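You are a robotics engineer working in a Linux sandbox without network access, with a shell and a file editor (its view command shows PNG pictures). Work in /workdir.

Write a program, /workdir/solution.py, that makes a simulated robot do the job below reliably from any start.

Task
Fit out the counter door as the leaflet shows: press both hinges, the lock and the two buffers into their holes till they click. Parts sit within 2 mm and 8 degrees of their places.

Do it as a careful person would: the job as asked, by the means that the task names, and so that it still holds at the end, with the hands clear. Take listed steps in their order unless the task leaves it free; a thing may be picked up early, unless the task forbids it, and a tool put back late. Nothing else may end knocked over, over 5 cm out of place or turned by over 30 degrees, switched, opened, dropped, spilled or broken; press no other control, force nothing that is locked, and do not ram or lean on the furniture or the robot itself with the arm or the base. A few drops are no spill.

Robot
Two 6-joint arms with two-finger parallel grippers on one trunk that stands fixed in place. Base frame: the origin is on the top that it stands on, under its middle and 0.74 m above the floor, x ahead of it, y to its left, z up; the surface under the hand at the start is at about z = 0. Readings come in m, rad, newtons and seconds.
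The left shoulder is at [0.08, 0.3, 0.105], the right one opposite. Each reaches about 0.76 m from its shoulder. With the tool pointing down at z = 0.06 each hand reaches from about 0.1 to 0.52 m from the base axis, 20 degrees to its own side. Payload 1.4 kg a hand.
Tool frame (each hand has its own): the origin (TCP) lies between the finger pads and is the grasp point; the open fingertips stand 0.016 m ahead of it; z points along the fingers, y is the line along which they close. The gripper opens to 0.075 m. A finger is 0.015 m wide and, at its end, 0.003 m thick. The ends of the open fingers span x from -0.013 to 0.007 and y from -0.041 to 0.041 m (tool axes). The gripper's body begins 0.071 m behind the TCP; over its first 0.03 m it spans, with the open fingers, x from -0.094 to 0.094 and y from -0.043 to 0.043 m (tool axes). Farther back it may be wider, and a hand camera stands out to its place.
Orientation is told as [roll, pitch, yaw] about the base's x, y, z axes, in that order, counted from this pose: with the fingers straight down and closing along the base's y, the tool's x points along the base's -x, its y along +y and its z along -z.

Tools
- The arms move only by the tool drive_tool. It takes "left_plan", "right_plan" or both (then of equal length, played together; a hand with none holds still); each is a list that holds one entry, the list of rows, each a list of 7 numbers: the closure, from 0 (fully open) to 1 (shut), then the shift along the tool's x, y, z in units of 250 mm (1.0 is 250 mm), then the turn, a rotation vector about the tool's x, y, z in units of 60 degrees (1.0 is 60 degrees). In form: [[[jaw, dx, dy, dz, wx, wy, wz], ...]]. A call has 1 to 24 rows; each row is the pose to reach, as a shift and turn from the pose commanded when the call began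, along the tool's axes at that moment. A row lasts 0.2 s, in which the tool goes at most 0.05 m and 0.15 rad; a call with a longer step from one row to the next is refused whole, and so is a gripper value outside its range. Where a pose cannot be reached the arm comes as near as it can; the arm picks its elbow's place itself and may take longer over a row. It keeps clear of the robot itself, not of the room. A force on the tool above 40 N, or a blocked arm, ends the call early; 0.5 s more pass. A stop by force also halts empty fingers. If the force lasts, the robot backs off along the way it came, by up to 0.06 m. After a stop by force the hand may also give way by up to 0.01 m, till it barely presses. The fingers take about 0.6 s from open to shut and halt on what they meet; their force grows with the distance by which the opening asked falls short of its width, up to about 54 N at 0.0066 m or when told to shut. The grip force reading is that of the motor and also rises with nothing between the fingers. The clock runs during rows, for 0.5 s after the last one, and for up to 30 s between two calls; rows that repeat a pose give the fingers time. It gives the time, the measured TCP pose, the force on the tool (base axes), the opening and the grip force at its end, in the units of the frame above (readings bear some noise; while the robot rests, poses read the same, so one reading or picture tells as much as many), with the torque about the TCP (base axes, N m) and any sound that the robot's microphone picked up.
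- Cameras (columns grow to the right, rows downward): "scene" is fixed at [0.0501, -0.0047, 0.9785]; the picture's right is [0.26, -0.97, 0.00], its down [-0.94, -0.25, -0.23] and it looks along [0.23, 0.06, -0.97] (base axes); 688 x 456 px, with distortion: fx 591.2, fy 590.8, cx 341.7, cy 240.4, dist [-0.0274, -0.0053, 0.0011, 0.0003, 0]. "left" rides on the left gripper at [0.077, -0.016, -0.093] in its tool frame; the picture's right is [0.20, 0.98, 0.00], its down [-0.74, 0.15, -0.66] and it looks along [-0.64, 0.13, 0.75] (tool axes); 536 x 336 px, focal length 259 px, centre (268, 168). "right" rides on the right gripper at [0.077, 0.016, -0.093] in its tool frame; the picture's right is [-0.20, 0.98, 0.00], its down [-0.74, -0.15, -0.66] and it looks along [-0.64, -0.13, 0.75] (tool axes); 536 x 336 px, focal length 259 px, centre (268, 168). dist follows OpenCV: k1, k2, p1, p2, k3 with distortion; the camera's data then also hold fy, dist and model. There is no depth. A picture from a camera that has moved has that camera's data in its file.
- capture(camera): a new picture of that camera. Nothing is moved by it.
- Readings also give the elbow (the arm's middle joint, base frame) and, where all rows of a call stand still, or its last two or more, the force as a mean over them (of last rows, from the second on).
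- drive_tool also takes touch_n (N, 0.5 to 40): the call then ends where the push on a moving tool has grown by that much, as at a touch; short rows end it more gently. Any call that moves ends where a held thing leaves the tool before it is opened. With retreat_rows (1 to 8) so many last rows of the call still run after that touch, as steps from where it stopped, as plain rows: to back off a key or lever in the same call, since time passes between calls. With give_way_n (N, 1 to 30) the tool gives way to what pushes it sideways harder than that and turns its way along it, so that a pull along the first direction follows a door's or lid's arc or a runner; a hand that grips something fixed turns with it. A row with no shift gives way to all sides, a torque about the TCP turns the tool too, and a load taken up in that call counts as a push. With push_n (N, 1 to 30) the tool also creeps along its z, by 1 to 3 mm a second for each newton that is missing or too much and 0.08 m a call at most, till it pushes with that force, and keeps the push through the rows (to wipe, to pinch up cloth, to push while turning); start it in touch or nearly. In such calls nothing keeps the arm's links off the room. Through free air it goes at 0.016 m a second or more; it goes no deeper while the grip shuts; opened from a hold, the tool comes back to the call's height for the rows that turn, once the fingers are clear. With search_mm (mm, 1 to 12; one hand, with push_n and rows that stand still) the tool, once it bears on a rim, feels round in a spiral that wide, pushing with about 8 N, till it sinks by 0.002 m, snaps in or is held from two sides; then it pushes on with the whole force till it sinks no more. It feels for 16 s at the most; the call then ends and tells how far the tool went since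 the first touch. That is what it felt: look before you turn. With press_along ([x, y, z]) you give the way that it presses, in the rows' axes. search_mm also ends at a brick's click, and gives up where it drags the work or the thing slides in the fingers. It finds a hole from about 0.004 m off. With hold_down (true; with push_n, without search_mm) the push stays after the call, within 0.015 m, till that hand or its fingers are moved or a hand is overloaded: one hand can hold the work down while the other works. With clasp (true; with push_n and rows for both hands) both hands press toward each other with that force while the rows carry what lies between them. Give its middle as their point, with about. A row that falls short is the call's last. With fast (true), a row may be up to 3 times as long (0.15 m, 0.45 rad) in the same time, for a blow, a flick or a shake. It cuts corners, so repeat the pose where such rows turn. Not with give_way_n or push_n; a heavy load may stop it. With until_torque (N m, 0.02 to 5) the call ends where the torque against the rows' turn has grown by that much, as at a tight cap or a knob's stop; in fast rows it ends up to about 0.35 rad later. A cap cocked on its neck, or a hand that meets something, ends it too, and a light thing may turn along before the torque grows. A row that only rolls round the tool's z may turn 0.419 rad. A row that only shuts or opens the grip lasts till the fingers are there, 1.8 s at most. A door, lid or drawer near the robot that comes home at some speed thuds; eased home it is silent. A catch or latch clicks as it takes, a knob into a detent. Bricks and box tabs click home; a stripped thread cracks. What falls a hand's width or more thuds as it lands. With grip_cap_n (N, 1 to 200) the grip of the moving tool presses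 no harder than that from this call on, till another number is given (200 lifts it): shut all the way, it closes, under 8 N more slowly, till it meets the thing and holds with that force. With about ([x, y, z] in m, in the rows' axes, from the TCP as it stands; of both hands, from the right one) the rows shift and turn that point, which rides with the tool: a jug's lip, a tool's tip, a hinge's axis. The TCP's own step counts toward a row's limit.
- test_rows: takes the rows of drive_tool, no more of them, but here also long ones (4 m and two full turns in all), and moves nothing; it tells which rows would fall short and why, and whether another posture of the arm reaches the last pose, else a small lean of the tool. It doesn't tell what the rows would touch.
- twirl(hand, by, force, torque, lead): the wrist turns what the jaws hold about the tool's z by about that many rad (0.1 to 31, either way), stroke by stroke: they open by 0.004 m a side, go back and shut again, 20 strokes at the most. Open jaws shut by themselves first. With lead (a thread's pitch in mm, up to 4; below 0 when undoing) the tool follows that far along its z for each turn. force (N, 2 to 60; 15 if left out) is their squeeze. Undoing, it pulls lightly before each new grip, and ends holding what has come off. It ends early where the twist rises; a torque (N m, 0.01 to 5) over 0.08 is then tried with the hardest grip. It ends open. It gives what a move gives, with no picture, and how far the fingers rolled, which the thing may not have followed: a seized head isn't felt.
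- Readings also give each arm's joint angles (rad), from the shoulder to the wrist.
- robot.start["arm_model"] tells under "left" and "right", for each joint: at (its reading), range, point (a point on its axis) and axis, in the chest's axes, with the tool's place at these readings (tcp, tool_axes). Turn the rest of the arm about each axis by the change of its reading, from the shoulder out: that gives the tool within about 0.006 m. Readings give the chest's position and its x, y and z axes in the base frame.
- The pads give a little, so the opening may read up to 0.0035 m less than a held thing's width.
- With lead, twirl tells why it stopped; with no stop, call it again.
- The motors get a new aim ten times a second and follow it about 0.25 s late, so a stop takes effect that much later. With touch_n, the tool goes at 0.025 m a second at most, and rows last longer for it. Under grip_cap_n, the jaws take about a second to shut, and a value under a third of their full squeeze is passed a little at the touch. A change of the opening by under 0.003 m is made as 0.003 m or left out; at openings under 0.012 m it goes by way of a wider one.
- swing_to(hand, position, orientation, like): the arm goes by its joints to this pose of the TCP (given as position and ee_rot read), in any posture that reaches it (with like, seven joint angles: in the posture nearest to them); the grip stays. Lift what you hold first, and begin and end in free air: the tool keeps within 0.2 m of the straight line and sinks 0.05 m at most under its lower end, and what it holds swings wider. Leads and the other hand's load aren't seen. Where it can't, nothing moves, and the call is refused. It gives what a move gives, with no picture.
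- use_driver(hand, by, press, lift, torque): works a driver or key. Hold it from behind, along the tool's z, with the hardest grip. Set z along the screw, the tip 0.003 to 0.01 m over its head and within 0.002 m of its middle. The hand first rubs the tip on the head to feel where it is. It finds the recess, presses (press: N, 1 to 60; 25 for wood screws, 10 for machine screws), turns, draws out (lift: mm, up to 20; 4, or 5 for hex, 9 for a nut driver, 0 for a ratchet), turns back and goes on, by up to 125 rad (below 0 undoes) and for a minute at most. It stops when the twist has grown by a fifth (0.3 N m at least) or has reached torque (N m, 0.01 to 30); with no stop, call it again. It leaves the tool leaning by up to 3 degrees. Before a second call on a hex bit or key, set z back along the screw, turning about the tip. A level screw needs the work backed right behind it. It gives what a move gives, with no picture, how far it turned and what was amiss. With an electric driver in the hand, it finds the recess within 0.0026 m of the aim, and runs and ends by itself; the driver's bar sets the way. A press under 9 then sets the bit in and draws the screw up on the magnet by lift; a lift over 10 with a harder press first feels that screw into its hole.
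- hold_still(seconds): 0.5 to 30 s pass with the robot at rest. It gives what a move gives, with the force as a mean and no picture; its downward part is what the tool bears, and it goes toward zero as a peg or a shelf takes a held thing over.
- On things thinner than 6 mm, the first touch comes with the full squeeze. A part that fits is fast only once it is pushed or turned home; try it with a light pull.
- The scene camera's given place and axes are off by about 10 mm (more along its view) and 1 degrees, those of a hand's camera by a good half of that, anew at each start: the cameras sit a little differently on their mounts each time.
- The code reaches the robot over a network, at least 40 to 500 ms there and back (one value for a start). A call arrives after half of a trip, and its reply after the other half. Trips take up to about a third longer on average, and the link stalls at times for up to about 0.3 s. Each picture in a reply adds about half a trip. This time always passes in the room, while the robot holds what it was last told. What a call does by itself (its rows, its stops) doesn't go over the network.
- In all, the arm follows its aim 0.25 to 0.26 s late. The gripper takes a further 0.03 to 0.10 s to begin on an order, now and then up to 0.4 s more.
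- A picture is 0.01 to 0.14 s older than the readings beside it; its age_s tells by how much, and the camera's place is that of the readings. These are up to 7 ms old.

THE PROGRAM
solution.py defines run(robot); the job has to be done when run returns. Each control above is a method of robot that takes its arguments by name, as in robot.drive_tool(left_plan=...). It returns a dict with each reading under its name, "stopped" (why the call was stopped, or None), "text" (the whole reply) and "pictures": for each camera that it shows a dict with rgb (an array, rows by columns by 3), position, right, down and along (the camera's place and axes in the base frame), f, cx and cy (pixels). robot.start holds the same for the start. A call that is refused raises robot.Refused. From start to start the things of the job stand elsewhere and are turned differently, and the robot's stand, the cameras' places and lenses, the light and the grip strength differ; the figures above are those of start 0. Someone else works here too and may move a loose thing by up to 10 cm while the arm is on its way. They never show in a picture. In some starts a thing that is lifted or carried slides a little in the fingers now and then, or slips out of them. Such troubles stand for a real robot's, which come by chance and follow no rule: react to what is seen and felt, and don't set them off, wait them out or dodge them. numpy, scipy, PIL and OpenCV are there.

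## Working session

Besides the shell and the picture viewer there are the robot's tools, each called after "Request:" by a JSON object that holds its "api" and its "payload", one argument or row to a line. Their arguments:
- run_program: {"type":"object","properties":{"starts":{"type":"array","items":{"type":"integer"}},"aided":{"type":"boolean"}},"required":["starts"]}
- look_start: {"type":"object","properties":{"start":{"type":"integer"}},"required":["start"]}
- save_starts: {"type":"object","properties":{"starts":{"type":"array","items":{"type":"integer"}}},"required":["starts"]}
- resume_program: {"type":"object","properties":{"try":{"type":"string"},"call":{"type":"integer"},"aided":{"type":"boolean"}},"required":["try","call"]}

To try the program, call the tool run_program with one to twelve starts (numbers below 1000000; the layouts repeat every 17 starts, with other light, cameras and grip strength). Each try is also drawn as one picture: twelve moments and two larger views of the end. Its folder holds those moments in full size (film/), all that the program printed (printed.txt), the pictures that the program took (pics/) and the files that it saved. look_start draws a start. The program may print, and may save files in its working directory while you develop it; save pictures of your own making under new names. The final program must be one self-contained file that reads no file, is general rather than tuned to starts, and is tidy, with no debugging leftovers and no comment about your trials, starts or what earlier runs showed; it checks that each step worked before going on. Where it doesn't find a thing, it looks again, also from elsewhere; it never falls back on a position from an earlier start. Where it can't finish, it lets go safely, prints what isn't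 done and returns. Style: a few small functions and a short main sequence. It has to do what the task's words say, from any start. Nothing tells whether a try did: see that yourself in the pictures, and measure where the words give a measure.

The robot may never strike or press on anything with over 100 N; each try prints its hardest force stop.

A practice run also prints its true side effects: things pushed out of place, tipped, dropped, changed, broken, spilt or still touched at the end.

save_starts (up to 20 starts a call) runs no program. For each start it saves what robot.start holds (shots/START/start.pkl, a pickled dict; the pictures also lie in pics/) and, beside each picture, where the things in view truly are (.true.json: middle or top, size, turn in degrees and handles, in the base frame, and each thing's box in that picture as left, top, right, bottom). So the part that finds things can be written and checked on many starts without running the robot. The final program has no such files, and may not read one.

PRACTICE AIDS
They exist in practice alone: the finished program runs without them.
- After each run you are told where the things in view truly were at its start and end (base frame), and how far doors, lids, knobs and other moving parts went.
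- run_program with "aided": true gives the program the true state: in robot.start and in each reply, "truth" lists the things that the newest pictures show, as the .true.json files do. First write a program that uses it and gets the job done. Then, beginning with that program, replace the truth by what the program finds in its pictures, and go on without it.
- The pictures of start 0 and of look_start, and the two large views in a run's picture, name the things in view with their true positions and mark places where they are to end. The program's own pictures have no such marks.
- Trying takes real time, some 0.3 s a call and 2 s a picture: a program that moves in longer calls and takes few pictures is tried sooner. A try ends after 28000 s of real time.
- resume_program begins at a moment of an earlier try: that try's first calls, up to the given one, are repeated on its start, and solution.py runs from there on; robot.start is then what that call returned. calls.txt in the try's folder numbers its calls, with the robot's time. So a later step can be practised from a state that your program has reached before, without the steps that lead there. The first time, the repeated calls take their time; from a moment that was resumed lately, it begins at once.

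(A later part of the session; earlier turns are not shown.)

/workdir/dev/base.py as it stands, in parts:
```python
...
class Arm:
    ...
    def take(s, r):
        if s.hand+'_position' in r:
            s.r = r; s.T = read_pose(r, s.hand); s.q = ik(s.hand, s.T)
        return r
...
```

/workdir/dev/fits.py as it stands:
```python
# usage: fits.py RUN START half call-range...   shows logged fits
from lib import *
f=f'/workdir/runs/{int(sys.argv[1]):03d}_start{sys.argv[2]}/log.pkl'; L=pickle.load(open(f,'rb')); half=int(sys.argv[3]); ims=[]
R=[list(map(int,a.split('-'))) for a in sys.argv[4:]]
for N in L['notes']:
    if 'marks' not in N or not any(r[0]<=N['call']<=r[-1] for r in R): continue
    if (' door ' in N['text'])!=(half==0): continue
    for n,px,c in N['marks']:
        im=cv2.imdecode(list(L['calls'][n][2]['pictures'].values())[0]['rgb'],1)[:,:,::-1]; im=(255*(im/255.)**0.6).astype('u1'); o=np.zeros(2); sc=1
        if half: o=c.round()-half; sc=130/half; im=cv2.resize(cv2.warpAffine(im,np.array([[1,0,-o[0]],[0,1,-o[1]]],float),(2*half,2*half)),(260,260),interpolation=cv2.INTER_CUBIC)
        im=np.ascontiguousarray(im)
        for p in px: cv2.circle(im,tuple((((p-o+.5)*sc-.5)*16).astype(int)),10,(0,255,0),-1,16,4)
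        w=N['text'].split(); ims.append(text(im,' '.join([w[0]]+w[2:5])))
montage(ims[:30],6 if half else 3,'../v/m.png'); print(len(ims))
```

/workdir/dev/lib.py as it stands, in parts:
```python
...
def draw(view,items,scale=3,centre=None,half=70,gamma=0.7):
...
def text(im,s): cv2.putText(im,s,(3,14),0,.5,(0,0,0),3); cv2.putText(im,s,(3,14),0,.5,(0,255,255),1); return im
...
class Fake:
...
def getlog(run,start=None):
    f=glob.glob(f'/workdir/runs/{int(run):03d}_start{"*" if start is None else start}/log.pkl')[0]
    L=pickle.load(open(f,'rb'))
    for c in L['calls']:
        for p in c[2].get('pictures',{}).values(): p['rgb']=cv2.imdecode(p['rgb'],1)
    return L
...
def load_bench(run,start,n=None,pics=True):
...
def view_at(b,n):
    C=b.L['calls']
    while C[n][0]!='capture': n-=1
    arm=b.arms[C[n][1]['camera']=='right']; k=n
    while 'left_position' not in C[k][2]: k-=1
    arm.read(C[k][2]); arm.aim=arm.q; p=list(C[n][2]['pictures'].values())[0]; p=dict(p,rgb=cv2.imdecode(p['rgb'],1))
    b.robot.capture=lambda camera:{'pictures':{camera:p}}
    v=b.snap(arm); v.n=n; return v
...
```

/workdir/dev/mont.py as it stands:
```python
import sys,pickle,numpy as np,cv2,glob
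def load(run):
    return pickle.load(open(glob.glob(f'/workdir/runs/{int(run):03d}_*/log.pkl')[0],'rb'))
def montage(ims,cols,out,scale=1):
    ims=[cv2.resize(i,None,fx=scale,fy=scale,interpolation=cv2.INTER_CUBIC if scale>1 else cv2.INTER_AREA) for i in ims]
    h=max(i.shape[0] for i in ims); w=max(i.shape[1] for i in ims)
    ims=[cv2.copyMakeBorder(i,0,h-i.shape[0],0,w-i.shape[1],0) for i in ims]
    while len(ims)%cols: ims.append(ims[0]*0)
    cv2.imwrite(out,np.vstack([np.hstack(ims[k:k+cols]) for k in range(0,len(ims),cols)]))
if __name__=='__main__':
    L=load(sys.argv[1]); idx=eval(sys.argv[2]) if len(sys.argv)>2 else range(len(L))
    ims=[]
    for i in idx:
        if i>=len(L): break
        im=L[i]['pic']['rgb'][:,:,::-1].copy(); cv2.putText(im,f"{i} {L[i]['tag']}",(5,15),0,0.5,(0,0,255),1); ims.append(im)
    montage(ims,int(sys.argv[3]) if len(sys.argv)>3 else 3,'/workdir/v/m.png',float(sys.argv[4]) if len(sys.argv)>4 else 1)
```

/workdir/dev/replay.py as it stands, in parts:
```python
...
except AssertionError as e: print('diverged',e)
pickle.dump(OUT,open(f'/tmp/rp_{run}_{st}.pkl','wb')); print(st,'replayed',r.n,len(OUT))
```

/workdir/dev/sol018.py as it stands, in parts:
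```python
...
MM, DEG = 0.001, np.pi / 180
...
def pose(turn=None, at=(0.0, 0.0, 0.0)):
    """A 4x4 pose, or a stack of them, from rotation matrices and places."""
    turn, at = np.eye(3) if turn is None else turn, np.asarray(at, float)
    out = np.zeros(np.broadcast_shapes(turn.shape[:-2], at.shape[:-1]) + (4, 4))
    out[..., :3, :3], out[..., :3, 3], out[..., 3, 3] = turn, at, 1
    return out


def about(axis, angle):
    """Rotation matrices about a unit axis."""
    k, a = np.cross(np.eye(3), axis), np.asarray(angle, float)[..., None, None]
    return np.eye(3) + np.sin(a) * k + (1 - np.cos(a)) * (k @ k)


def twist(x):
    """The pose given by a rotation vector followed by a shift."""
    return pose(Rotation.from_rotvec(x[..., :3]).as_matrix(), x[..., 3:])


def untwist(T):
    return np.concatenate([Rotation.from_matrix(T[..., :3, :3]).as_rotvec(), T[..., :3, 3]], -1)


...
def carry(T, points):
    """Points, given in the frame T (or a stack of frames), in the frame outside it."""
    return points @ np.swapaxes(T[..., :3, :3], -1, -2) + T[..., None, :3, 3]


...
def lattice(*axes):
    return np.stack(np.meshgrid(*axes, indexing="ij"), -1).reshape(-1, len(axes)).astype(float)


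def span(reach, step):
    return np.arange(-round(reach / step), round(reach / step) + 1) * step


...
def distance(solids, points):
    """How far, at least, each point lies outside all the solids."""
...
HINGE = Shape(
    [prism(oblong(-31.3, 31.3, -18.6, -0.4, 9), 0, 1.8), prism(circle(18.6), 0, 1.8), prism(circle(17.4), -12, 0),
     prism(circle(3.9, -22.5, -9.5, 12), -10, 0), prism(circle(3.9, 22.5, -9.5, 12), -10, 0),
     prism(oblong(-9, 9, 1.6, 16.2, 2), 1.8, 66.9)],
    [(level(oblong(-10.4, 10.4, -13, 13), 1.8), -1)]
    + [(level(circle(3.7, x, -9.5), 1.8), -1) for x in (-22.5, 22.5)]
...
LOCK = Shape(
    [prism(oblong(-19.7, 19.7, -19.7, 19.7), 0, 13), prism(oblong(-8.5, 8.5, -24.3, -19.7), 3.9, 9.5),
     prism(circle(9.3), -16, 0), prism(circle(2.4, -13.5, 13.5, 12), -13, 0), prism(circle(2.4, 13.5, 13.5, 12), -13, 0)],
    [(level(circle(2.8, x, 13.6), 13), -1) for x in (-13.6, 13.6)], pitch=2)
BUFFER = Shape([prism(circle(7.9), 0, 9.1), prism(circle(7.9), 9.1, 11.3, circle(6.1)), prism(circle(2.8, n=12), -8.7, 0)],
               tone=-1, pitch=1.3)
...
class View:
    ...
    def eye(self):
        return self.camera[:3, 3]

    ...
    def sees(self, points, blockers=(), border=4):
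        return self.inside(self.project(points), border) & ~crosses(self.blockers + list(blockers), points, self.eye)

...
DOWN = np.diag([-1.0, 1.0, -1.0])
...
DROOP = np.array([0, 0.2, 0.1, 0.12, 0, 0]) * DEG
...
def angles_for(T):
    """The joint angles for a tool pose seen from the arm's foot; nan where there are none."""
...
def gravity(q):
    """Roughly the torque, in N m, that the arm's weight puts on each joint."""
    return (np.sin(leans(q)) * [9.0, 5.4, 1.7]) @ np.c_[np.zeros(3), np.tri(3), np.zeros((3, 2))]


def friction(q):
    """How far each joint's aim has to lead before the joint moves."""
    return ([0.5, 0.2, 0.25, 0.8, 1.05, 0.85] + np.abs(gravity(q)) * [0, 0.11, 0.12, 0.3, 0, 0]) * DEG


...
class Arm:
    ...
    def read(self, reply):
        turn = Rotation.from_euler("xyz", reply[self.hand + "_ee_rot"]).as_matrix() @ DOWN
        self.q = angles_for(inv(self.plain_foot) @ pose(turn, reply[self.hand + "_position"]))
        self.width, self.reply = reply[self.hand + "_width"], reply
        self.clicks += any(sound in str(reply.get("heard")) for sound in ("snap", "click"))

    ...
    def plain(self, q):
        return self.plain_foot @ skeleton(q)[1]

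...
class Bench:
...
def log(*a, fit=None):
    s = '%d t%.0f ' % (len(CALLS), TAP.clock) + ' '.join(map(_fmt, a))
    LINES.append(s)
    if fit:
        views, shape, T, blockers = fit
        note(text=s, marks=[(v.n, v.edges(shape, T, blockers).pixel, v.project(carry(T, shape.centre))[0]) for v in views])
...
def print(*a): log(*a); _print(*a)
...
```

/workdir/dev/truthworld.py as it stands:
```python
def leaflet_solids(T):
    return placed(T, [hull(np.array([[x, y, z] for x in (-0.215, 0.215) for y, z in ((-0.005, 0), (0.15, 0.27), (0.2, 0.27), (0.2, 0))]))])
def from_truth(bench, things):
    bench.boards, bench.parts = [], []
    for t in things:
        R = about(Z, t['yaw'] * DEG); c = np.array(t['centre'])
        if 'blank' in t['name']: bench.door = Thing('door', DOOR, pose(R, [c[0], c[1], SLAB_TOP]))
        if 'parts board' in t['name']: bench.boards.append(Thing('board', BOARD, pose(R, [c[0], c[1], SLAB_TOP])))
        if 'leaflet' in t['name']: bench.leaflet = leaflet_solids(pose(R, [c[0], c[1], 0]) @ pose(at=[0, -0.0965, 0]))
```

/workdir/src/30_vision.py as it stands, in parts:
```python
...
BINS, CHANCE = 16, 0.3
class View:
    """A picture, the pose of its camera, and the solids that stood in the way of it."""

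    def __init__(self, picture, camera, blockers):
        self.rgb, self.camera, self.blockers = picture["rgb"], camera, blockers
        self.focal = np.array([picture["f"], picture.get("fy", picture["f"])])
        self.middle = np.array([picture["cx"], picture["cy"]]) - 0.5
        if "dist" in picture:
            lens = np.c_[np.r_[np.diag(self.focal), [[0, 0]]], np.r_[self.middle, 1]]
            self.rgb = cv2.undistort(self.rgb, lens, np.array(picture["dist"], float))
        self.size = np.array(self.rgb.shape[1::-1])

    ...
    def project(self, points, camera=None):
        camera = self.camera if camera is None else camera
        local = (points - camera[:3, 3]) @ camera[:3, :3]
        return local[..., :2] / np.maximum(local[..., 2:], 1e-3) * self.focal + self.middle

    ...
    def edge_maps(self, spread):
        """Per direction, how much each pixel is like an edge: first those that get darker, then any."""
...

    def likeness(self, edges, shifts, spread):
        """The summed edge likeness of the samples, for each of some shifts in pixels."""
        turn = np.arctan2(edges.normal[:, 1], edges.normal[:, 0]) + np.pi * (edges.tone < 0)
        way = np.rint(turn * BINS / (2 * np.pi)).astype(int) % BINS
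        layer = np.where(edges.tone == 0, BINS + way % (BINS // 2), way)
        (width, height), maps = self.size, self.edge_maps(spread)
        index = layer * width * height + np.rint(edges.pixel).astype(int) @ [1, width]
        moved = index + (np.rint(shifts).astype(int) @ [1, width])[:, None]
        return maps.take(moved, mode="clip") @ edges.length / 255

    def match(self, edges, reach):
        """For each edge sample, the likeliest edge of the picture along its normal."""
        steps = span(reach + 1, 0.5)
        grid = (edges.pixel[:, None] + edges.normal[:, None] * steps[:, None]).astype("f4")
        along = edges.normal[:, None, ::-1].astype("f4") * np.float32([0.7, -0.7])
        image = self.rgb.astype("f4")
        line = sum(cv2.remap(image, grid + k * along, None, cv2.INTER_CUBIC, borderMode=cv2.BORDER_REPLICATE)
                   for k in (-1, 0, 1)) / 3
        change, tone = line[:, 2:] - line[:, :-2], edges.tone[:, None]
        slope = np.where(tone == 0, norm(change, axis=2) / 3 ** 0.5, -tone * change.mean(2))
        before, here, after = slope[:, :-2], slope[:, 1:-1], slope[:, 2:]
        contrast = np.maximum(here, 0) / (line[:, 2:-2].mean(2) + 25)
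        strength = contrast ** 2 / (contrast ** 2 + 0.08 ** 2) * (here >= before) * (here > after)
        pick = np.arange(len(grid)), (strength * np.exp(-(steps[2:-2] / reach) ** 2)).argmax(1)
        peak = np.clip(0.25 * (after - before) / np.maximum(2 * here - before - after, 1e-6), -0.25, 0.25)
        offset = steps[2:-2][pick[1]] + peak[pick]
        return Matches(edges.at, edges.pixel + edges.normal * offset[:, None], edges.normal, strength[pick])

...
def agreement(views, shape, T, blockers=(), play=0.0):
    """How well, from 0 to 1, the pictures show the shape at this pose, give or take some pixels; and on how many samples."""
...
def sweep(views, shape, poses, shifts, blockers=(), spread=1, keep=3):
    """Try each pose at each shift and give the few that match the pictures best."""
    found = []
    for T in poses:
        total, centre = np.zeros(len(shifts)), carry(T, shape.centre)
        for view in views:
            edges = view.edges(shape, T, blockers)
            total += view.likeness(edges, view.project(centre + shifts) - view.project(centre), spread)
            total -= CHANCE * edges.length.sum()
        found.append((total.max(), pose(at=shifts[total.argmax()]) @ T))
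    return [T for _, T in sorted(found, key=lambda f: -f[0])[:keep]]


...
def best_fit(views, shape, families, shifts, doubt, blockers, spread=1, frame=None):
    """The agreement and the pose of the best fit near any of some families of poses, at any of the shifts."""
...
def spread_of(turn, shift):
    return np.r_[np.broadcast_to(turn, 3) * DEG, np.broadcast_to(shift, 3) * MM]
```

View /workdir/v/m.png

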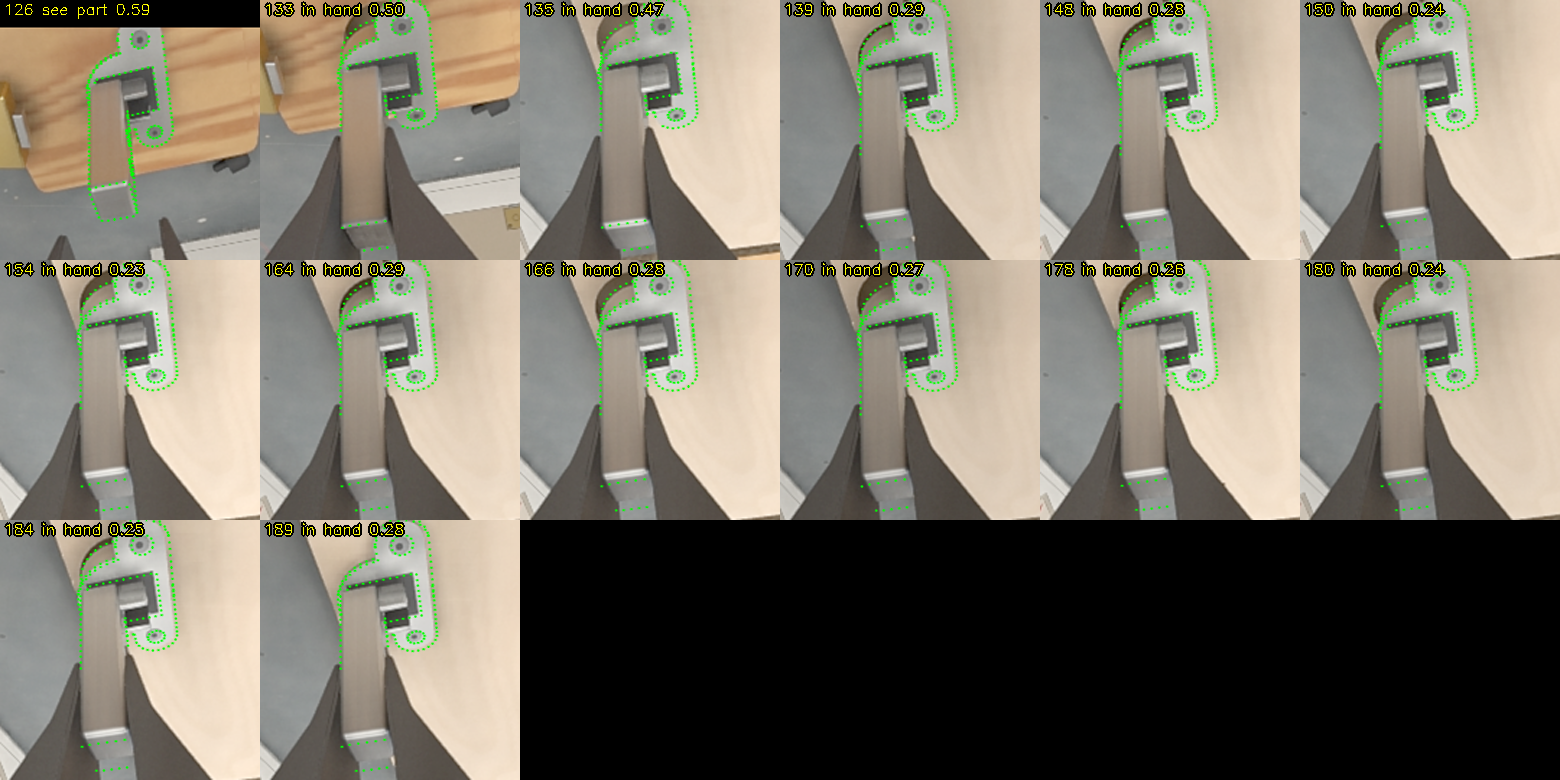

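```bash
cd /workdir; grep -v "peak" runs/018_start4/log.txt | cut -c1-140 | sed 's/np.float..//g' | grep -v -e " plan " | awk '$1>255 && $1<620' | head -70; python - <<'E'
import pickle
L=pickle.load(open('/workdir/runs/018_start6/log.pkl','rb'))
for n in (128,129,130,131,132,133,134,135): 
    c=L['calls'][n]; print(n,c[0],c[2].get('left_position'),c[2].get('stopped'))
E
```

```text
258 t805   in hand 0.60 [ 0.007  0.001 -0.003 -0.186 -0.161 -0.159] 0.52 [ 0.  27.1 -0.  -5.  -0.1  0.8] 0.0141
258 t805   door 0.60 79 [-0.542 -0.006  0.262]
258 t805   fit [ 0.6 -0.3 -0.   0.1  0.7 26.3]
262 t822   in hand 0.52 [ 0.007  0.001 -0.003 -0.198 -0.14  -0.17 ] 0.55 [-0.  -0.1  0.   1.7  0.1 -2.4] 0.0141
262 t822   door 0.64 75 [-2.1 -1.1 -0.4]
262 t822   fit [ 0.1 -0.3 -0.2  1.3 -0.8 16.3]
267 t842   light [ 0.  -0.8 -0.2  0.9 -0.3  9.7] F[-2.4, -1.0, 5.8] 
268 t853     ! stopped in row 4 (right hand): it sank and bears again, or is held from two sides; the commanded pose is now the measured one
269 t854   search [-1.4  0.3  0.2  0.6 -2.5  3.2] F[-0.9, -1.1, 3.5] the right tool went since the first touch: [0.0018, 0.0003, -0.0063] | 
270 t854   in hand 0.54 [ 0.005 -0.    -0.002 -0.183 -0.095 -0.154] 0.51 [ 0.  -5.7 -0.   2.4 -0.  -1.6] 0.0147
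270 t854   door 0.43 63 [-1.  -1.1 -0.4]
270 t854   fit [-1.4  0.3 -0.   0.5 -1.5  3.2]
278 t872   inspect buffer [ 0.16  -0.193  0.021] tilt 0 0.89 [ 0.8  0.9  0.8 59.6 73.2 60.9]
281 t882   door 0.84 59 [ 0.143  0.011 -0.217]
284 t895     !  snap
285 t896   press right 0.0 tilt 0 [ 1.5  0.5 -0.  -0.5 -1.6  0.3] F[-6.4, -1.1, 32.8] heard: snap
286 t899   home? False (0.0, 0)
293 t914   inspect buffer [ 0.16  -0.193  0.019] tilt 0 0.87 [ 0.8  0.8  0.8 60.6 64.8 59.9]
293 t914 pick buffer left cost 18.8 tilts -0 90 0.030
297 t930   see part 0.77 [-0.026 -0.534  0.002]
301 t949   there [ 0.3  0.2  0.1  1.8 -3.1 -1.1] [-0.1, 0.4, 2.5]
305 t954   in hand 0.41 [-0.003  0.    -0.002 -0.22   0.124 -0.186] 0.56 [-0.  45.1 -0.   0.  -0.2 -9.5] 0.0141
305 t954   lay [ 0.212 -0.098  0.027] tilt 90
307 t960   in hand 0.41 [-0.003 -0.    -0.004 -0.385  0.161 -0.326] 0.65 [-0. 45. -0. -2. -0. -7.] 0.0141
318 t991   inspect buffer [ 0.214 -0.104  0.026] tilt 90 0.86 [ 0.8  0.8  0.8 52.6 59.2 54. ]
318 t991 pick buffer right cost 9.1 tilts 38 -52 0.030
322 t1001   see part 0.79 [ 0.133 -0.122 -0.006]
324 t1010   there [ 0.155 -0.13  -0.219 -0.489 -0.41  -0.294] [-0.3, -0.8, 0.1]
328 t1015   in hand 0.59 [ 0.004  0.001 -0.001 -0.27  -0.084 -0.226] 0.54 [-0.  -2.6  0.   1.6  0.1 -2.3] 0.0141
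331 t1024   in hand 0.57 [ 0.002  0.    -0.001 -0.274 -0.058 -0.228] 0.57 [ 0.007  0.037 -0.004 -0.038 -0.016 -0.574] 0.0141
331 t1024   door 0.56 51 [-1.6 -2.  -0.3]
331 t1024   fit [-0.6  0.2  0.2 -0.4 -3.5 29.2]
334 t1035   in hand 0.64 [ 0.006  0.002 -0.003 -0.263 -0.113 -0.221] 0.64 [ 0.   2.7 -0.  -0.8 -0.1  0.1] 0.0147
334 t1035   door 0.46 50 [-1.5 -1.2 -0.3]
334 t1035   fit [ 0.1 -0.1 -0.1 -0.7  0.9 15.2]
339 t1055   light [-2.3  0.9  0.2 -2.6 -7.6  8.9] F[-3.6, -1.7, 4.7] 
341 t1074   search [ -9.    2.9   6.5  -0.8 -14.3   8.8] F[-0.3, 4.6, 5.1] the right tool went since the first touch: [-0.0016, 0.0033, -0.0
342 t1074   in hand 0.57 [ 0.002  0.001 -0.001 -0.255 -0.051 -0.213] 0.47 [-0.  -2.9  0.   2.1  0.1 -2.5] 0.0147
342 t1074   door 0.00 0 [0. 0. 0.]
342 t1074   fit [ -9.    2.8   6.6  -0.6 -12.4   8.5]
344 t1076   in hand 0.62 [ 0.006  0.001 -0.002 -0.267 -0.125 -0.224] 0.44 [ 0.  -3.  -0.   3.   0.  -4.9] 0.0147
344 t1076   door 0.00 0 [0. 0. 0.]
344 t1076   fit [ -8.8   2.7   6.7   0.7 -11.5  14.1]
346 t1082   in hand 0.63 [ 0.007  0.001 -0.003 -0.27  -0.141 -0.227] 0.57 [-0.  -2.6  0.   1.7  0.1 -2.3] 0.0147
346 t1082   door 0.48 50 [0.135 0.593 0.061]
346 t1082   fit [ 0.   0.2 -0.7 -0.2  0.2 16.3]
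350 t1097   light [-2.4  1.1  0.2 -2.3 -8.3  8.5] F[-2.7, -0.8, 4.8] 
352 t1116   search [ -8.2   5.2   3.2  -6.7 -14.7   8.5] F[-1.9, 0.2, 6.9] the right tool went since the first touch: [0.0008, -0.0008, -0.0
353 t1116   in hand 0.62 [ 0.006  0.001 -0.002 -0.262 -0.13  -0.221] 0.50 [ 0.  -2.7 -0.  -1.  -0.1  1. ] 0.0147
353 t1116   door 0.00 0 [0. 0. 0.]
353 t1116   fit [ -8.3   5.1   3.9  -6.2 -15.3   8.6]
355 t1119   in hand 0.62 [ 0.006  0.001 -0.002 -0.285 -0.129 -0.239] 0.62 [ 0.021  0.065 -0.009 -0.019 -0.074 -0.615] 0.0147
355 t1119   door 0.00 0 [0. 0. 0.]
355 t1119   fit [ -7.8   4.9   3.9  -5.  -14.6  13.3]
357 t1125   in hand 0.64 [ 0.007  0.001 -0.003 -0.289 -0.144 -0.243] 0.56 [-0.  -2.7  0.   1.8  0.1 -2.3] 0.0147
357 t1125   door 0.46 50 [-0.079  0.345 -0.027]
357 t1125   fit [ 0.2  0.3 -0.8 -0.9 -2.8 15.2]
360 t1134   light [ -2.3   1.   -0.   -3.3 -10.5   8.8] F[-1.8, -1.4, 5.1] 
362 t1153   search [ -7.3   4.4   4.   -0.7 -14.8   8.7] F[-8.1, -4.9, 12.8] the right tool went since the first touch: [-0.0044, 0.002, -0.
363 t1153   in hand 0.61 [ 0.006  0.001 -0.002 -0.305 -0.136 -0.256] 0.44 [-0.   3.   0.   3.2  0.1 -4.6] 0.0147
363 t1153   door 0.00 0 [0. 0. 0.]
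363 t1153   fit [ -7.3   4.3   4.6  -0.2 -15.    8.7]
365 t1155   in hand 0.62 [ 0.005  0.001 -0.002 -0.308 -0.109 -0.258] 0.54 [ 0.1 -2.5 -0.  -0.9 -0.2  0.7] 0.0147
365 t1155   door 0.30 51 [ 0.5 -1.3 -0.2]
365 t1155 Looking afresh: the door is not where it was
450 t1416   inspect buffer [ 0.309 -0.301  0.028] tilt 40 0.33 [ 0.1  0.1  0.6 51.2 55.2 66.2]
466 t1455   inspect buffer [ 0.307 -0.302  0.027] tilt 39 0.29 [ 0.   0.1  0.6 55.1 53.6 65.5]
481 t1494   inspect buffer [ 0.313 -0.3    0.025] tilt 60 0.3 [ 0.5  0.1  0.2 68.2 51.8 60.2]
524 t1604   inspect buffer [ 0.308 -0.3    0.027] tilt 39 0.35 [ 0.6  0.2  0.1 65.2 51.9 54.4]
569 t1719   inspect buffer [ 0.313 -0.3    0.028] tilt 40 0.33 [ 0.1  0.7  0.1 53.4 64.4 52.8]
128 drive_tool [0.2525, 0.3733, 0.4434] None
129 swing_to [0.2525, 0.3733, 0.4434] None
130 drive_tool [0.2528, 0.3731, 0.4433] stopped in row 4 (right hand): it sank and bears again, or is held from two sides; the commanded pose is now the measured one
131 swing_to [0.2528, 0.3731, 0.4433] None
132 capture None None
133 drive_tool [0.2528, 0.3731, 0.4433] None
134 swing_to [0.2528, 0.3731, 0.4433] None
135 drive_tool [0.2528, 0.3731, 0.4433] None
```

```bash
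cd /workdir/dev; cat > t34.py <<'E'
from lib import *
def moves(run,st):
    L=pickle.load(open(f'/workdir/runs/{run:03d}_start{st}/log.pkl','rb')); r=Fake(); r.start=L['start']; b=Bench(r); out=[]; ok={a.hand:False for a in b.arms}
    for n,(name,kw,rep) in enumerate(L['calls']):
        if 'left_position' not in rep: continue
        for a in b.arms:
            q0,aim0=a.q,a.aim; a.read(rep)
            if name=='swing_to' and kw['hand']==a.hand:
                a.aim=angles_for(inv(a.plain_foot)@pose(Rotation.from_euler('xyz',kw['orientation']).as_matrix()@DOWN,kw['position'])); ok[a.hand]=True
            elif a.hand+'_plan' in kw:
                rows=np.array(kw[a.hand+'_plan'][0]); aims=angles_for(inv(a.plain_foot)@a.plain(a.aim)@twist(np.c_[rows[:,4:]*60*DEG,rows[:,1:4]*.25])); a.aim=aims[-1]
                if ok[a.hand]: out.append(dict(n=n,hand=a.hand,q0=q0,aim0=aim0,q=a.q,aims=aims,kw=kw,stopped=rep['stopped'] or 'out of reach' in rep['text'],F=np.array(rep[a.hand+'_ft_force']),M=np.array(rep[a.hand+'_moment'])))
            if rep['stopped'] or 'out of reach' in rep['text'] or ('push_n' in kw and a.hand+'_plan' in kw): ok[a.hand]=False
    return out
if __name__=='__main__':
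  ims=[]; D={}
  for st in (2,4,6,7):
    M=moves(18,st); D[st]=M
    for h in ('left','right'):
        S=[m for m in M if m['hand']==h and not m['stopped'] and 'push_n' not in m['kw'] and len(m['aims'])>=7 and np.allclose(m['aims'][-1],m['aims'][-5])]
        line=[]
        for j in range(6):
            R=[]
            for m in S:
                way=np.vstack([m['aim0'],m['aims']])[:,j]; tail=way[-12:]; d=np.diff(tail)
                if abs(tail[-1]-tail[0])>4*DEG and (np.all(d>=-1e-6) or np.all(d<=1e-6)): R.append((np.sign(tail[-1]-tail[0]),gravity(m['q'])[j],(way[-1]-m['q'][j])/DEG,friction(m['q'])[j]/DEG))
            s,g,e,f=np.array(R).T; A=np.c_[s*f,np.ones(len(s))]; x=np.linalg.lstsq(A,e,rcond=None)[0]
            line.append('%.2f %+.2f (%.2f>%.2f n%d)'%(*x,np.sqrt(np.mean((e-s*f+DROOP[j]/DEG)**2)),np.std(e-A@x),len(s)))
        print(st,h[0],' | '.join(line))
  # stiffness
  A=[];B=[]
  for st,M in D.items():
    r=Fake(); r.start=pickle.load(open(f'/workdir/shots/{st}/start.pkl','rb')); b=Bench(r)
    for m in M:
        if m['kw'].get('push_n',0)>=25:
            a=b.arms[m['hand']=='right']; T=a.plain(m['q']); J=np.array([np.r_[(a.plain(m['q']+1e-5*e)-T)[:3,3],Rotation.from_matrix(a.plain(m['q']+1e-5*e)[:3,:3]@T[:3,:3].T).as_rotvec()]/1e-5 for e in np.eye(6)]).T
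            tau=J.T@np.r_[m['F'],m['M']]; rot=Rotation.from_matrix(T[:3,:3]@a.plain(m['aims'][-1])[:3,:3].T).as_rotvec()
            A.append(J[3:]*tau); B.append(rot)
  A=np.vstack(A);B=np.concatenate(B); x=np.linalg.lstsq(A,B,rcond=None)[0]; print('K',1/x,len(B),np.std(B)/DEG,np.std(B-A@x)/DEG)
E
python t34.py
```

```text
2 l 0.83 -0.00 (0.20>0.18 n62) | 1.17 -0.13 (0.24>0.17 n54) | 1.08 -0.10 (0.23>0.22 n55) | 0.81 -0.07 (0.26>0.16 n31) | 0.92 -0.01 (0.30>0.28 n57) | 0.76 -0.02 (0.31>0.23 n72)
2 r 0.81 +0.03 (0.31>0.30 n69) | 1.02 -0.05 (0.24>0.18 n56) | 1.15 -0.16 (0.26>0.22 n60) | 0.77 -0.06 (0.32>0.20 n55) | 0.91 +0.04 (0.42>0.41 n64) | 0.79 -0.01 (0.27>0.21 n81)
4 l 0.98 -0.05 (0.18>0.17 n96) | 1.08 -0.09 (0.24>0.19 n73) | 1.12 -0.18 (0.24>0.21 n86) | 0.89 +0.01 (0.27>0.20 n49) | 0.90 -0.02 (0.33>0.31 n86) | 0.81 -0.02 (0.26>0.20 n101)
4 r 0.73 +0.02 (0.23>0.18 n150) | 1.13 -0.14 (0.21>0.18 n136) | 0.99 -0.09 (0.17>0.17 n133) | 0.84 -0.00 (0.27>0.18 n101) | 1.02 -0.02 (0.27>0.27 n144) | 1.06 +0.01 (0.21>0.20 n189)
6 l 0.94 -0.04 (0.23>0.23 n69) | 0.98 -0.09 (0.21>0.18 n55) | 1.10 -0.10 (0.22>0.20 n61) | 0.72 -0.09 (0.34>0.18 n39) | 0.90 +0.00 (0.35>0.34 n66) | 0.86 -0.01 (0.23>0.19 n73)
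6 r 0.99 -0.00 (0.21>0.21 n74) | 1.13 -0.13 (0.25>0.21 n67) | 1.06 -0.15 (0.23>0.22 n67) | 0.83 +0.00 (0.29>0.20 n50) | 1.03 -0.05 (0.35>0.35 n77) | 1.01 +0.01 (0.24>0.24 n98)
7 l 1.00 -0.01 (0.12>0.12 n23) | 1.12 -0.06 (0.22>0.13 n18) | 1.11 -0.21 (0.23>0.18 n22) | 0.96 +0.05 (0.29>0.22 n14) | 0.89 +0.15 (0.36>0.30 n21) | 1.03 -0.01 (0.16>0.16 n27)
7 r 0.71 +0.09 (0.24>0.17 n41) | 0.98 -0.05 (0.23>0.17 n31) | 1.09 -0.21 (0.19>0.15 n30) | 1.00 -0.01 (0.21>0.17 n22) | 1.01 -0.00 (0.32>0.32 n42) | 0.83 +0.03 (0.26>0.21 n48)
K [ 185.59  129.13 -822.25   43.83   46.69   32.36] 54 1.084130792989051 0.29642113661822966
```

```bash
cd /workdir/dev; cat > t35.py <<'E'
from t34 import *
for st,ns in ((4,(336,337,339,347,348,350)),(6,(544,545,547)),(2,(407,408,411,412,414,723,724,726))):
  for m in moves(18,st):
    if m['n'] in ns: print(st,m['n'],m['hand'][0],len(m['aims']),{k:v for k,v in m['kw'].items() if k in('push_n','search_mm')},'q',(m['q']/DEG).round(1),'dq',((m['q']-m['q0'])/DEG).round(1),m['F'],m['M'])
R=[[] for j in range(6)]
for st in (2,4,6,7):
  for m in moves(18,st):
    if not m['stopped'] and 'push_n' not in m['kw'] and len(m['aims'])>=7 and np.allclose(m['aims'][-1],m['aims'][-3]) and np.abs(m['aims'][-1]-m['aim0']).max()<14*DEG and len(m['aims'])!=23:
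        for j in range(6):
            d=m['q'][j]-m['q0'][j]
            if abs(d)>.5*DEG: R[j].append((np.sign(d),(m['aims'][-1][j]-m['q'][j])/DEG,friction(m['q'])[j]/DEG,st*2+(m['hand']=='left')))
for j in range(6):
    s,e,f,g=np.array(R[j]).T; A=np.c_[s*f,np.ones(len(s))]; x=np.linalg.lstsq(A,e,rcond=None)[0]; A2=np.c_[(g[:,None]==np.unique(g))*(s*f)[:,None],np.ones(len(s))]; x2=np.linalg.lstsq(A2,e,rcond=None)[0]
    print(j,len(s),x,'rms now %.2f fit %.2f per arm %.2f'%(np.sqrt(np.mean((e-s*f+DROOP[j]/DEG)**2)),np.std(e-A@x),np.std(e-A2@x2)),x2)
E
python t35.py
```

```text
4 336 r 23 {} q [ 16.7   3.2 134.8  -6.6 -18.8 -16.6] dq [ 0.1  0.1  0.   0.2 -0.2  0. ] [ 0.7  0.2 -0.8] [-0.01 -0.02  0.  ]
4 337 r 8 {'push_n': 5} q [ 16.7   4.7 136.  -11.8 -18.8 -16.5] dq [ 0.1  1.5  1.1 -5.3 -0.   0.1] [-3.6 -1.7  4.7] [-0.02  0.06 -0.01]
4 339 r 4 {'push_n': 10, 'search_mm': 4} q [ 14.6   6.5 140.1 -22.8 -25.7 -20.7] dq [ -2.1   1.8   4.2 -10.9  -6.8  -4.2] [-0.3  4.6  5.1] [ 0.11 -0.02  0.01]
4 347 r 23 {} q [ 16.8   3.7 134.   -6.5 -19.  -16.9] dq [ 0.2  0.  -0.2  0.   0.  -0.1] [ 0.2 -0.3  0. ] [-0.03  0.01  0.  ]
4 348 r 8 {'push_n': 5} q [ 16.9   5.3 135.4 -12.  -19.1 -16.9] dq [ 0.1  1.6  1.4 -5.5 -0.1  0.1] [-2.7 -0.8  4.8] [-0.08  0.03 -0.02]
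4 350 r 4 {'push_n': 10, 'search_mm': 4} q [ 16.    6.4 139.9 -23.  -21.3 -20.3] dq [ -0.9   1.2   4.5 -10.9  -2.2  -3.5] [-1.9  0.2  6.9] [ 0.08 -0.1   0.  ]
6 544 r 23 {} q [ 76.7 -33.3 154.3  47.9  51.4  72.2] dq [-0.1 -0.6 -0.2 -0.3 -0.1 -0.5] [-0.1  1.2  0.2] [0.01 0.01 0.01]
6 545 r 8 {'push_n': 5} q [ 76.6 -33.2 155.4  46.1  51.7  72.2] dq [-0.   0.2  1.1 -1.8  0.3  0. ] [-3.2 -0.8  6.7] [-0.02  0.04 -0.02]
6 547 r 4 {'push_n': 10, 'search_mm': 4} q [ 82.4 -32.3 158.1  47.5  58.1  82.1] dq [5.7 0.9 2.7 1.4 6.5 9.9] [-0.7 -2.8  9.9] [ 0.04 -0.05  0.02]
2 407 l 23 {} q [-79.9 -33.2 152.1  46.  -47.2 -76.4] dq [ 0.3 -0.2  2.5 -3.2 -0.2  1.5] [-1.2 -1.5  0.1] [0.   0.03 0.01]
2 408 l 23 {} q [-79.6 -32.9 152.2  45.6 -47.1 -76.6] dq [ 0.2  0.4  0.1 -0.4  0.1 -0.2] [-1.2 -0.2 -0.2] [ 0.04 -0.03 -0.01]
2 411 l 23 {} q [-84.9 -29.8 153.2  47.2 -53.8 -84.6] dq [ 0.2  0.4  0.1 -0.5 -0.3  0. ] [-0.5  0.2 -1.6] [0.01 0.02 0.04]
2 412 l 8 {'push_n': 5} q [-84.9 -29.1 153.6  45.  -54.1 -84.3] dq [-0.1  0.7  0.4 -2.2 -0.3  0.4] [-2.3  1.   6.2] [0.07 0.08 0.01]
2 414 l 4 {'push_n': 10, 'search_mm': 4} q [-89.1 -30.3 157.5  42.9 -59.1 -90.9] dq [-4.2 -1.3  4.  -2.1 -4.9 -6.6] [ 0.1 -0.6  7.1] [ 0.   -0.02 -0.01]
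2 723 r 23 {} q [ 91.9  -4.6 143.8  45.7  37.5 -84.6] dq [-0.2  0.4  0.3 -1.  -0.1 -0.1] [-0.8 -0.3  0. ] [ 0.01  0.01 -0.01]
2 724 r 8 {'push_n': 5} q [ 92.2  -2.8 144.2  43.4  38.5 -84.5] dq [ 0.4  1.8  0.4 -2.3  1.   0.1] [-2.3 -1.   6.8] [-0.05  0.03  0.02]
2 726 r 4 {'push_n': 10, 'search_mm': 4} q [ 96.6  -1.1 149.2  38.   44.6 -80.5] dq [ 4.3  1.7  5.  -5.5  5.9  4. ] [-9.3  1.2  9.7] [-0.07  0.01  0.  ]
0 52 [0.51 0.02] rms now 0.37 fit 0.29 per arm 0.28 [0.62 0.41 0.55 0.41 0.32 0.7  0.94 0.03]
1 139 [ 1.17 -0.13] rms now 0.25 fit 0.21 per arm 0.20 [ 1.21  1.21  1.27  1.13  1.26  1.06  1.09  1.03 -0.13]
2 153 [ 1.14 -0.13] rms now 0.26 fit 0.23 per arm 0.22 [ 1.23  1.17  1.05  1.1   1.03  1.27  1.19  1.16 -0.13]
3 146 [ 0.87 -0.04] rms now 0.28 fit 0.24 per arm 0.23 [ 0.9   0.88  0.84  0.91  0.75  0.83  1.06  1.07 -0.05]
4 56 [ 0.64 -0.02] rms now 0.53 fit 0.36 per arm 0.34 [ 0.61  0.54  0.74  0.49  0.58  0.75  0.77  1.05 -0.01]
5 57 [0.74 0.04] rms now 0.33 fit 0.24 per arm 0.21 [0.65 0.57 0.75 0.67 0.95 0.75 0.71 1.05 0.02]
```

```bash
cd /workdir; python - <<'E'
s=open('src/30_vision.py').read()
old=s[s.index("    def likeness(self"):s.index("    def match(self")]
new='''    def likeness(self, edges, T, shifts, spread):
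        """The summed edge likeness of the samples, for each of some shifts of their shape."""
        turn = np.arctan2(edges.normal[:, 1], edges.normal[:, 0]) + np.pi * (edges.tone < 0)
        way = np.rint(turn * BINS / (2 * np.pi)).astype(int) % BINS
        layer = np.where(edges.tone == 0, BINS + way % (BINS // 2), way)
        lens = np.c_[np.r_[np.diag(self.focal), [self.middle + 0.5]], Z]
        at, moves = (carry(inv(self.camera) @ T, edges.at) @ lens).T, (shifts @ self.camera[:3, :3] @ lens).T
        x, y, depth = moves.astype("f4")[:, :, None] + at.astype("f4")[:, None]
        width, height = self.size.tolist()
        index = (y / depth).astype("i4") * width + (x / depth).astype("i4") + (layer * width * height).astype("i4")
        return self.edge_maps(spread).take(index, mode="clip") @ edges.length / 255

'''
s=s.replace(old,new)
s=s.replace('''        total, centre = np.zeros(len(shifts)), carry(T, shape.centre)
        for view in views:
            edges = view.edges(shape, T, blockers)
            total += view.likeness(edges, view.project(centre + shifts) - view.project(centre), spread)
            total -= CHANCE * edges.length.sum()
''','''        total = np.zeros(len(shifts))
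        for view in views:
            edges = view.edges(shape, T, blockers)
            total += view.likeness(edges, T, shifts, spread) - CHANCE * edges.length.sum()
''')
open('src/30_vision.py','w').write(s)
E
cd dev; cat > t36.py <<'E'
from lib import *
def dumped(run,st,what):
    L=pickle.load(open(f'/workdir/runs/{run:03d}_start{st}/log.pkl','rb'))
    for e in pickle.load(open(f'/tmp/rp_{run}_{st}.pkl','rb')):
        if e['what']==what:
            v=View.__new__(View); v.__dict__.update(e['view'],rgb=cv2.imdecode(list(L['calls'][e['n']][2]['pictures'].values())[0]['rgb'],1)); e['v']=v; yield e
SH=dict(hinge=HINGE,lock=LOCK,buffer=BUFFER)
if __name__=='__main__':
  for st in (2,7,6,4):
    last=None
    for e in dumped(18,st,'hand'):
        if e['name'] not in sys.argv[1:]: continue
        v,tool,g,sh=e['v'],e['tool'],e['grasp'],SH[e['name']]; t=time.time()
        slides=lattice(span(14*MM,MM),[0],span(14*MM,MM))@tool[:3,:3].T
        s,T=best_fit([v],sh,[tool@pose(about(Y,span(45*DEG,3*DEG)))@g],slides,spread_of([.5,2,.5],[2,.5,2]),e['blockers'],frame=tool)
        d=untwist(inv(tool)@T@inv(g))/spread_of(1,1); c=(carry(inv(tool)@T,sh.centre)-carry(g,sh.centre))[0]/MM
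        key=np.r_[d[1]/2,c]
        if last is None or norm(key-last)>1.2 or e['n']-ln>14: print(st,e['n'],e['name'],'%.2f>%.2f'%(agreement([v],sh,tool@e['in_hand'],e['blockers'])[0],s),'turn %.1f'%d[1],'shift',d[3:].round(1),'down',(-tool[2,:3]).round(1))
        last=key; ln=e['n']
E
python t36.py hinge lock
```

```text
2 132 hinge 0.50>0.55 turn -0.2 shift [-0.7 -0.4  0.9] down [0.2 0.  1. ]
2 138 hinge 0.29>0.49 turn -5.7 shift [ 0.8 -0.6 13.5] down [ 0.3 -0.   1. ]
2 147 hinge 0.28>0.53 turn -3.2 shift [ 0.7 -0.5  9.8] down [0.3 0.  1. ]
2 179 hinge 0.24>0.55 turn -0.7 shift [ 0.4 -0.6  6.9] down [0.3 0.  1. ]
2 183 hinge 0.25>0.52 turn -3.2 shift [ 0.8 -0.5  9.6] down [ 0.3 -0.   1. ]
2 188 hinge 0.28>0.67 turn -0.7 shift [ 0.6 -0.6  6.6] down [ 0.3 -0.   1. ]
2 211 hinge 0.41>0.44 turn 0.1 shift [ 0.   0.5 -0.2] down [ 0.2 -0.   1. ]
2 213 hinge 0.31>0.44 turn -3.1 shift [-0.1  0.2  5.3] down [0.3 0.  1. ]
2 215 hinge 0.34>0.45 turn -0.1 shift [-0.   0.4  0.3] down [0.3 0.  1. ]
2 231 hinge 0.29>0.42 turn -3.2 shift [-0.1  0.3  5.4] down [0.3 0.  1. ]
2 238 hinge 0.45>0.44 turn 2.6 shift [-1.8  0.5  1.8] down [0.2 0.  1. ]
2 275 lock 0.52>0.52 turn 2.9 shift [ 0.7 -0.1 -1.2] down [-0.1  0.   1. ]
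2 281 lock 0.56>0.62 turn -2.3 shift [ 0.5 -0.5  1.4] down [-0.  0.  1.]
2 287 lock 0.52>0.55 turn 2.5 shift [ 0.8 -0.2 -0. ] down [-0. -0.  1.]
7 149 hinge 0.48>0.54 turn -0.3 shift [-0.  -0.1  2.6] down [ 0. -0.  1.]
7 151 hinge 0.18>0.46 turn 2.6 shift [ 0.5 -0.3  7.9] down [-0. -0.  1.]
7 159 hinge 0.17>0.43 turn 2.5 shift [ 1.7 -0.2  6.5] down [ 0. -0.  1.]
7 183 hinge 0.55>0.58 turn 0.3 shift [-1.9 -0.1  2.4] down [0. 0. 1.]
7 185 hinge 0.41>0.42 turn -0.1 shift [-2.6 -0.1  4.4] down [0. 0. 1.]
7 189 hinge 0.41>0.52 turn -0.0 shift [-1.8 -0.1  2.9] down [-0. -0.  1.]
7 246 lock 0.38>0.45 turn 3.7 shift [-0.3 -0.2  1.4] down [-0.  0.  1.]
7 248 lock 0.40>0.49 turn 0.3 shift [ 0.  -0.4  1.5] down [-0. -0.  1.]
6 121 hinge 0.57>0.59 turn -0.0 shift [ 0.3 -0.3 -0.4] down [ 0.2 -0.   1. ]
6 202 hinge 0.51>0.55 turn -0.3 shift [-0.6 -0.1  0.2] down [ 0.3 -0.   1. ]
6 480 lock 0.62>0.68 turn -1.8 shift [-1.1 -0.1  1.8] down [ 0. -0.  1.]
6 482 lock 0.65>0.74 turn 2.8 shift [-1.1  0.2  0.9] down [0. 0. 1.]
4 121 hinge 0.70>0.69 turn -0.0 shift [-0.1 -0.3 -0.6] down [0. 0. 1.]
4 153 hinge 0.30>0.41 turn -3.6 shift [-1.   0.5  5.8] down [0.2 0.  1. ]
4 155 hinge 0.38>0.50 turn -3.0 shift [-0.5  0.6  4.2] down [0.3 0.  1. ]
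4 159 hinge 0.37>0.41 turn -2.8 shift [-1.1  0.5  5.2] down [0.2 0.  1. ]
4 165 hinge 0.36>0.37 turn 0.1 shift [-0.1  0.1 -0.1] down [0.3 0.  1. ]
4 200 lock 0.56>0.62 turn 2.5 shift [-0.6 -0.2  1. ] down [-0.  0.  1.]
```

```bash
cd /workdir/dev; grep -E "peak|inspect" ../runs/018_start4/log.txt | awk '$1>365' | cut -c1-70 | head -24; python - <<'E'
from lib import *
L=pickle.load(open('/workdir/runs/018_start4/log.pkl','rb')); b=load_bench(18,4,None,pics=False)
print(b.door.pose[:3,3],[distance(b.leaflet,np.array([[x,-.2,.008]]))[0].round(3) for x in (.45,.46,.47,.48)])
ims=[]
for n in range(368,700):
    if L['calls'][n][0]=='capture' and L['calls'][n][1]['camera']!='scene':
        v=view_at(b,n); p=np.array([[.466,-.2,.008]])
        if v.sees(p)[0]: ims.append(text(draw(v,[],3,p[0],40),str(n)))
print(len(ims)); montage(ims[:12],6,'../v/a.png')
E
python fits.py 18 7 50 93 109 212 238 269; cp ../v/m.png ../v/b.png; python -c "
import cv2,numpy as np
a,b=cv2.imread('/workdir/v/a.png'),cv2.imread('/workdir/v/b.png'); w=max(a.shape[1],b.shape[1]); cv2.imwrite('/workdir/v/a.png',np.vstack([np.pad(x,((0,0),(0,w-x.shape[1]),(0,0))) for x in (a,b[:520])]))"
```

```text
443 t1375   peak buffer [ 0.308 -0.3    0.028] 0.47
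450 t1416   inspect buffer [ 0.309 -0.301  0.028] tilt 40 0.33 [ 0.1  
459 t1437   peak buffer [ 0.308 -0.3    0.028] 0.63
466 t1455   inspect buffer [ 0.307 -0.302  0.027] tilt 39 0.29 [ 0.   
475 t1480   peak buffer [ 0.308 -0.3    0.028] 0.62
481 t1494   inspect buffer [ 0.313 -0.3    0.025] tilt 60 0.3 [ 0.5  0
518 t1590   peak buffer [ 0.308 -0.3    0.028] 0.59
524 t1604   inspect buffer [ 0.308 -0.3    0.027] tilt 39 0.35 [ 0.6  
562 t1698   peak buffer [ 0.304 -0.3    0.028] 0.44
569 t1719   inspect buffer [ 0.313 -0.3    0.028] tilt 40 0.33 [ 0.1  
608 t1821   peak buffer [ 0.304 -0.296  0.028] 0.43
615 t1842   inspect buffer [ 0.31  -0.298  0.028] tilt 179 0.3 [ 0.2  
692 t2053   peak buffer [ 0.308 -0.3    0.028] 0.5
699 t2087   inspect buffer [ 0.308 -0.296  0.028] tilt 180 0.27 [ 0.3 
708 t2108   peak buffer [ 0.312 -0.296  0.028] 0.55
715 t2124   inspect buffer [ 0.31  -0.299  0.028] tilt 40 0.31 [ 0.6  
724 t2144   peak buffer [ 0.308 -0.3    0.028] 0.52
730 t2158   inspect buffer [ 0.317 -0.294  0.029] tilt 130 0.26 [ 0.1 
766 t2258   peak buffer [ 0.308 -0.3    0.028] 0.61
766 t2258   peak buffer [ 0.164 -0.216  0.01 ] 0.3
766 t2258   peak buffer [ 0.22  -0.204  0.01 ] 0.27
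766 t2258   peak buffer [ 0.252 -0.196  0.01 ] 0.26
772 t2272   inspect buffer [ 0.309 -0.299  0.028] tilt 40 0.31 [ 0.6  
779 t2289   inspect buffer [ 0.165 -0.2    0.028] tilt 111 0.39 [ 0.1 
[ 0.28 -0.08  0.02] [np.float32(0.002), np.float32(-0.007), np.float32(-0.016), np.float32(-0.02)]
54
13
```

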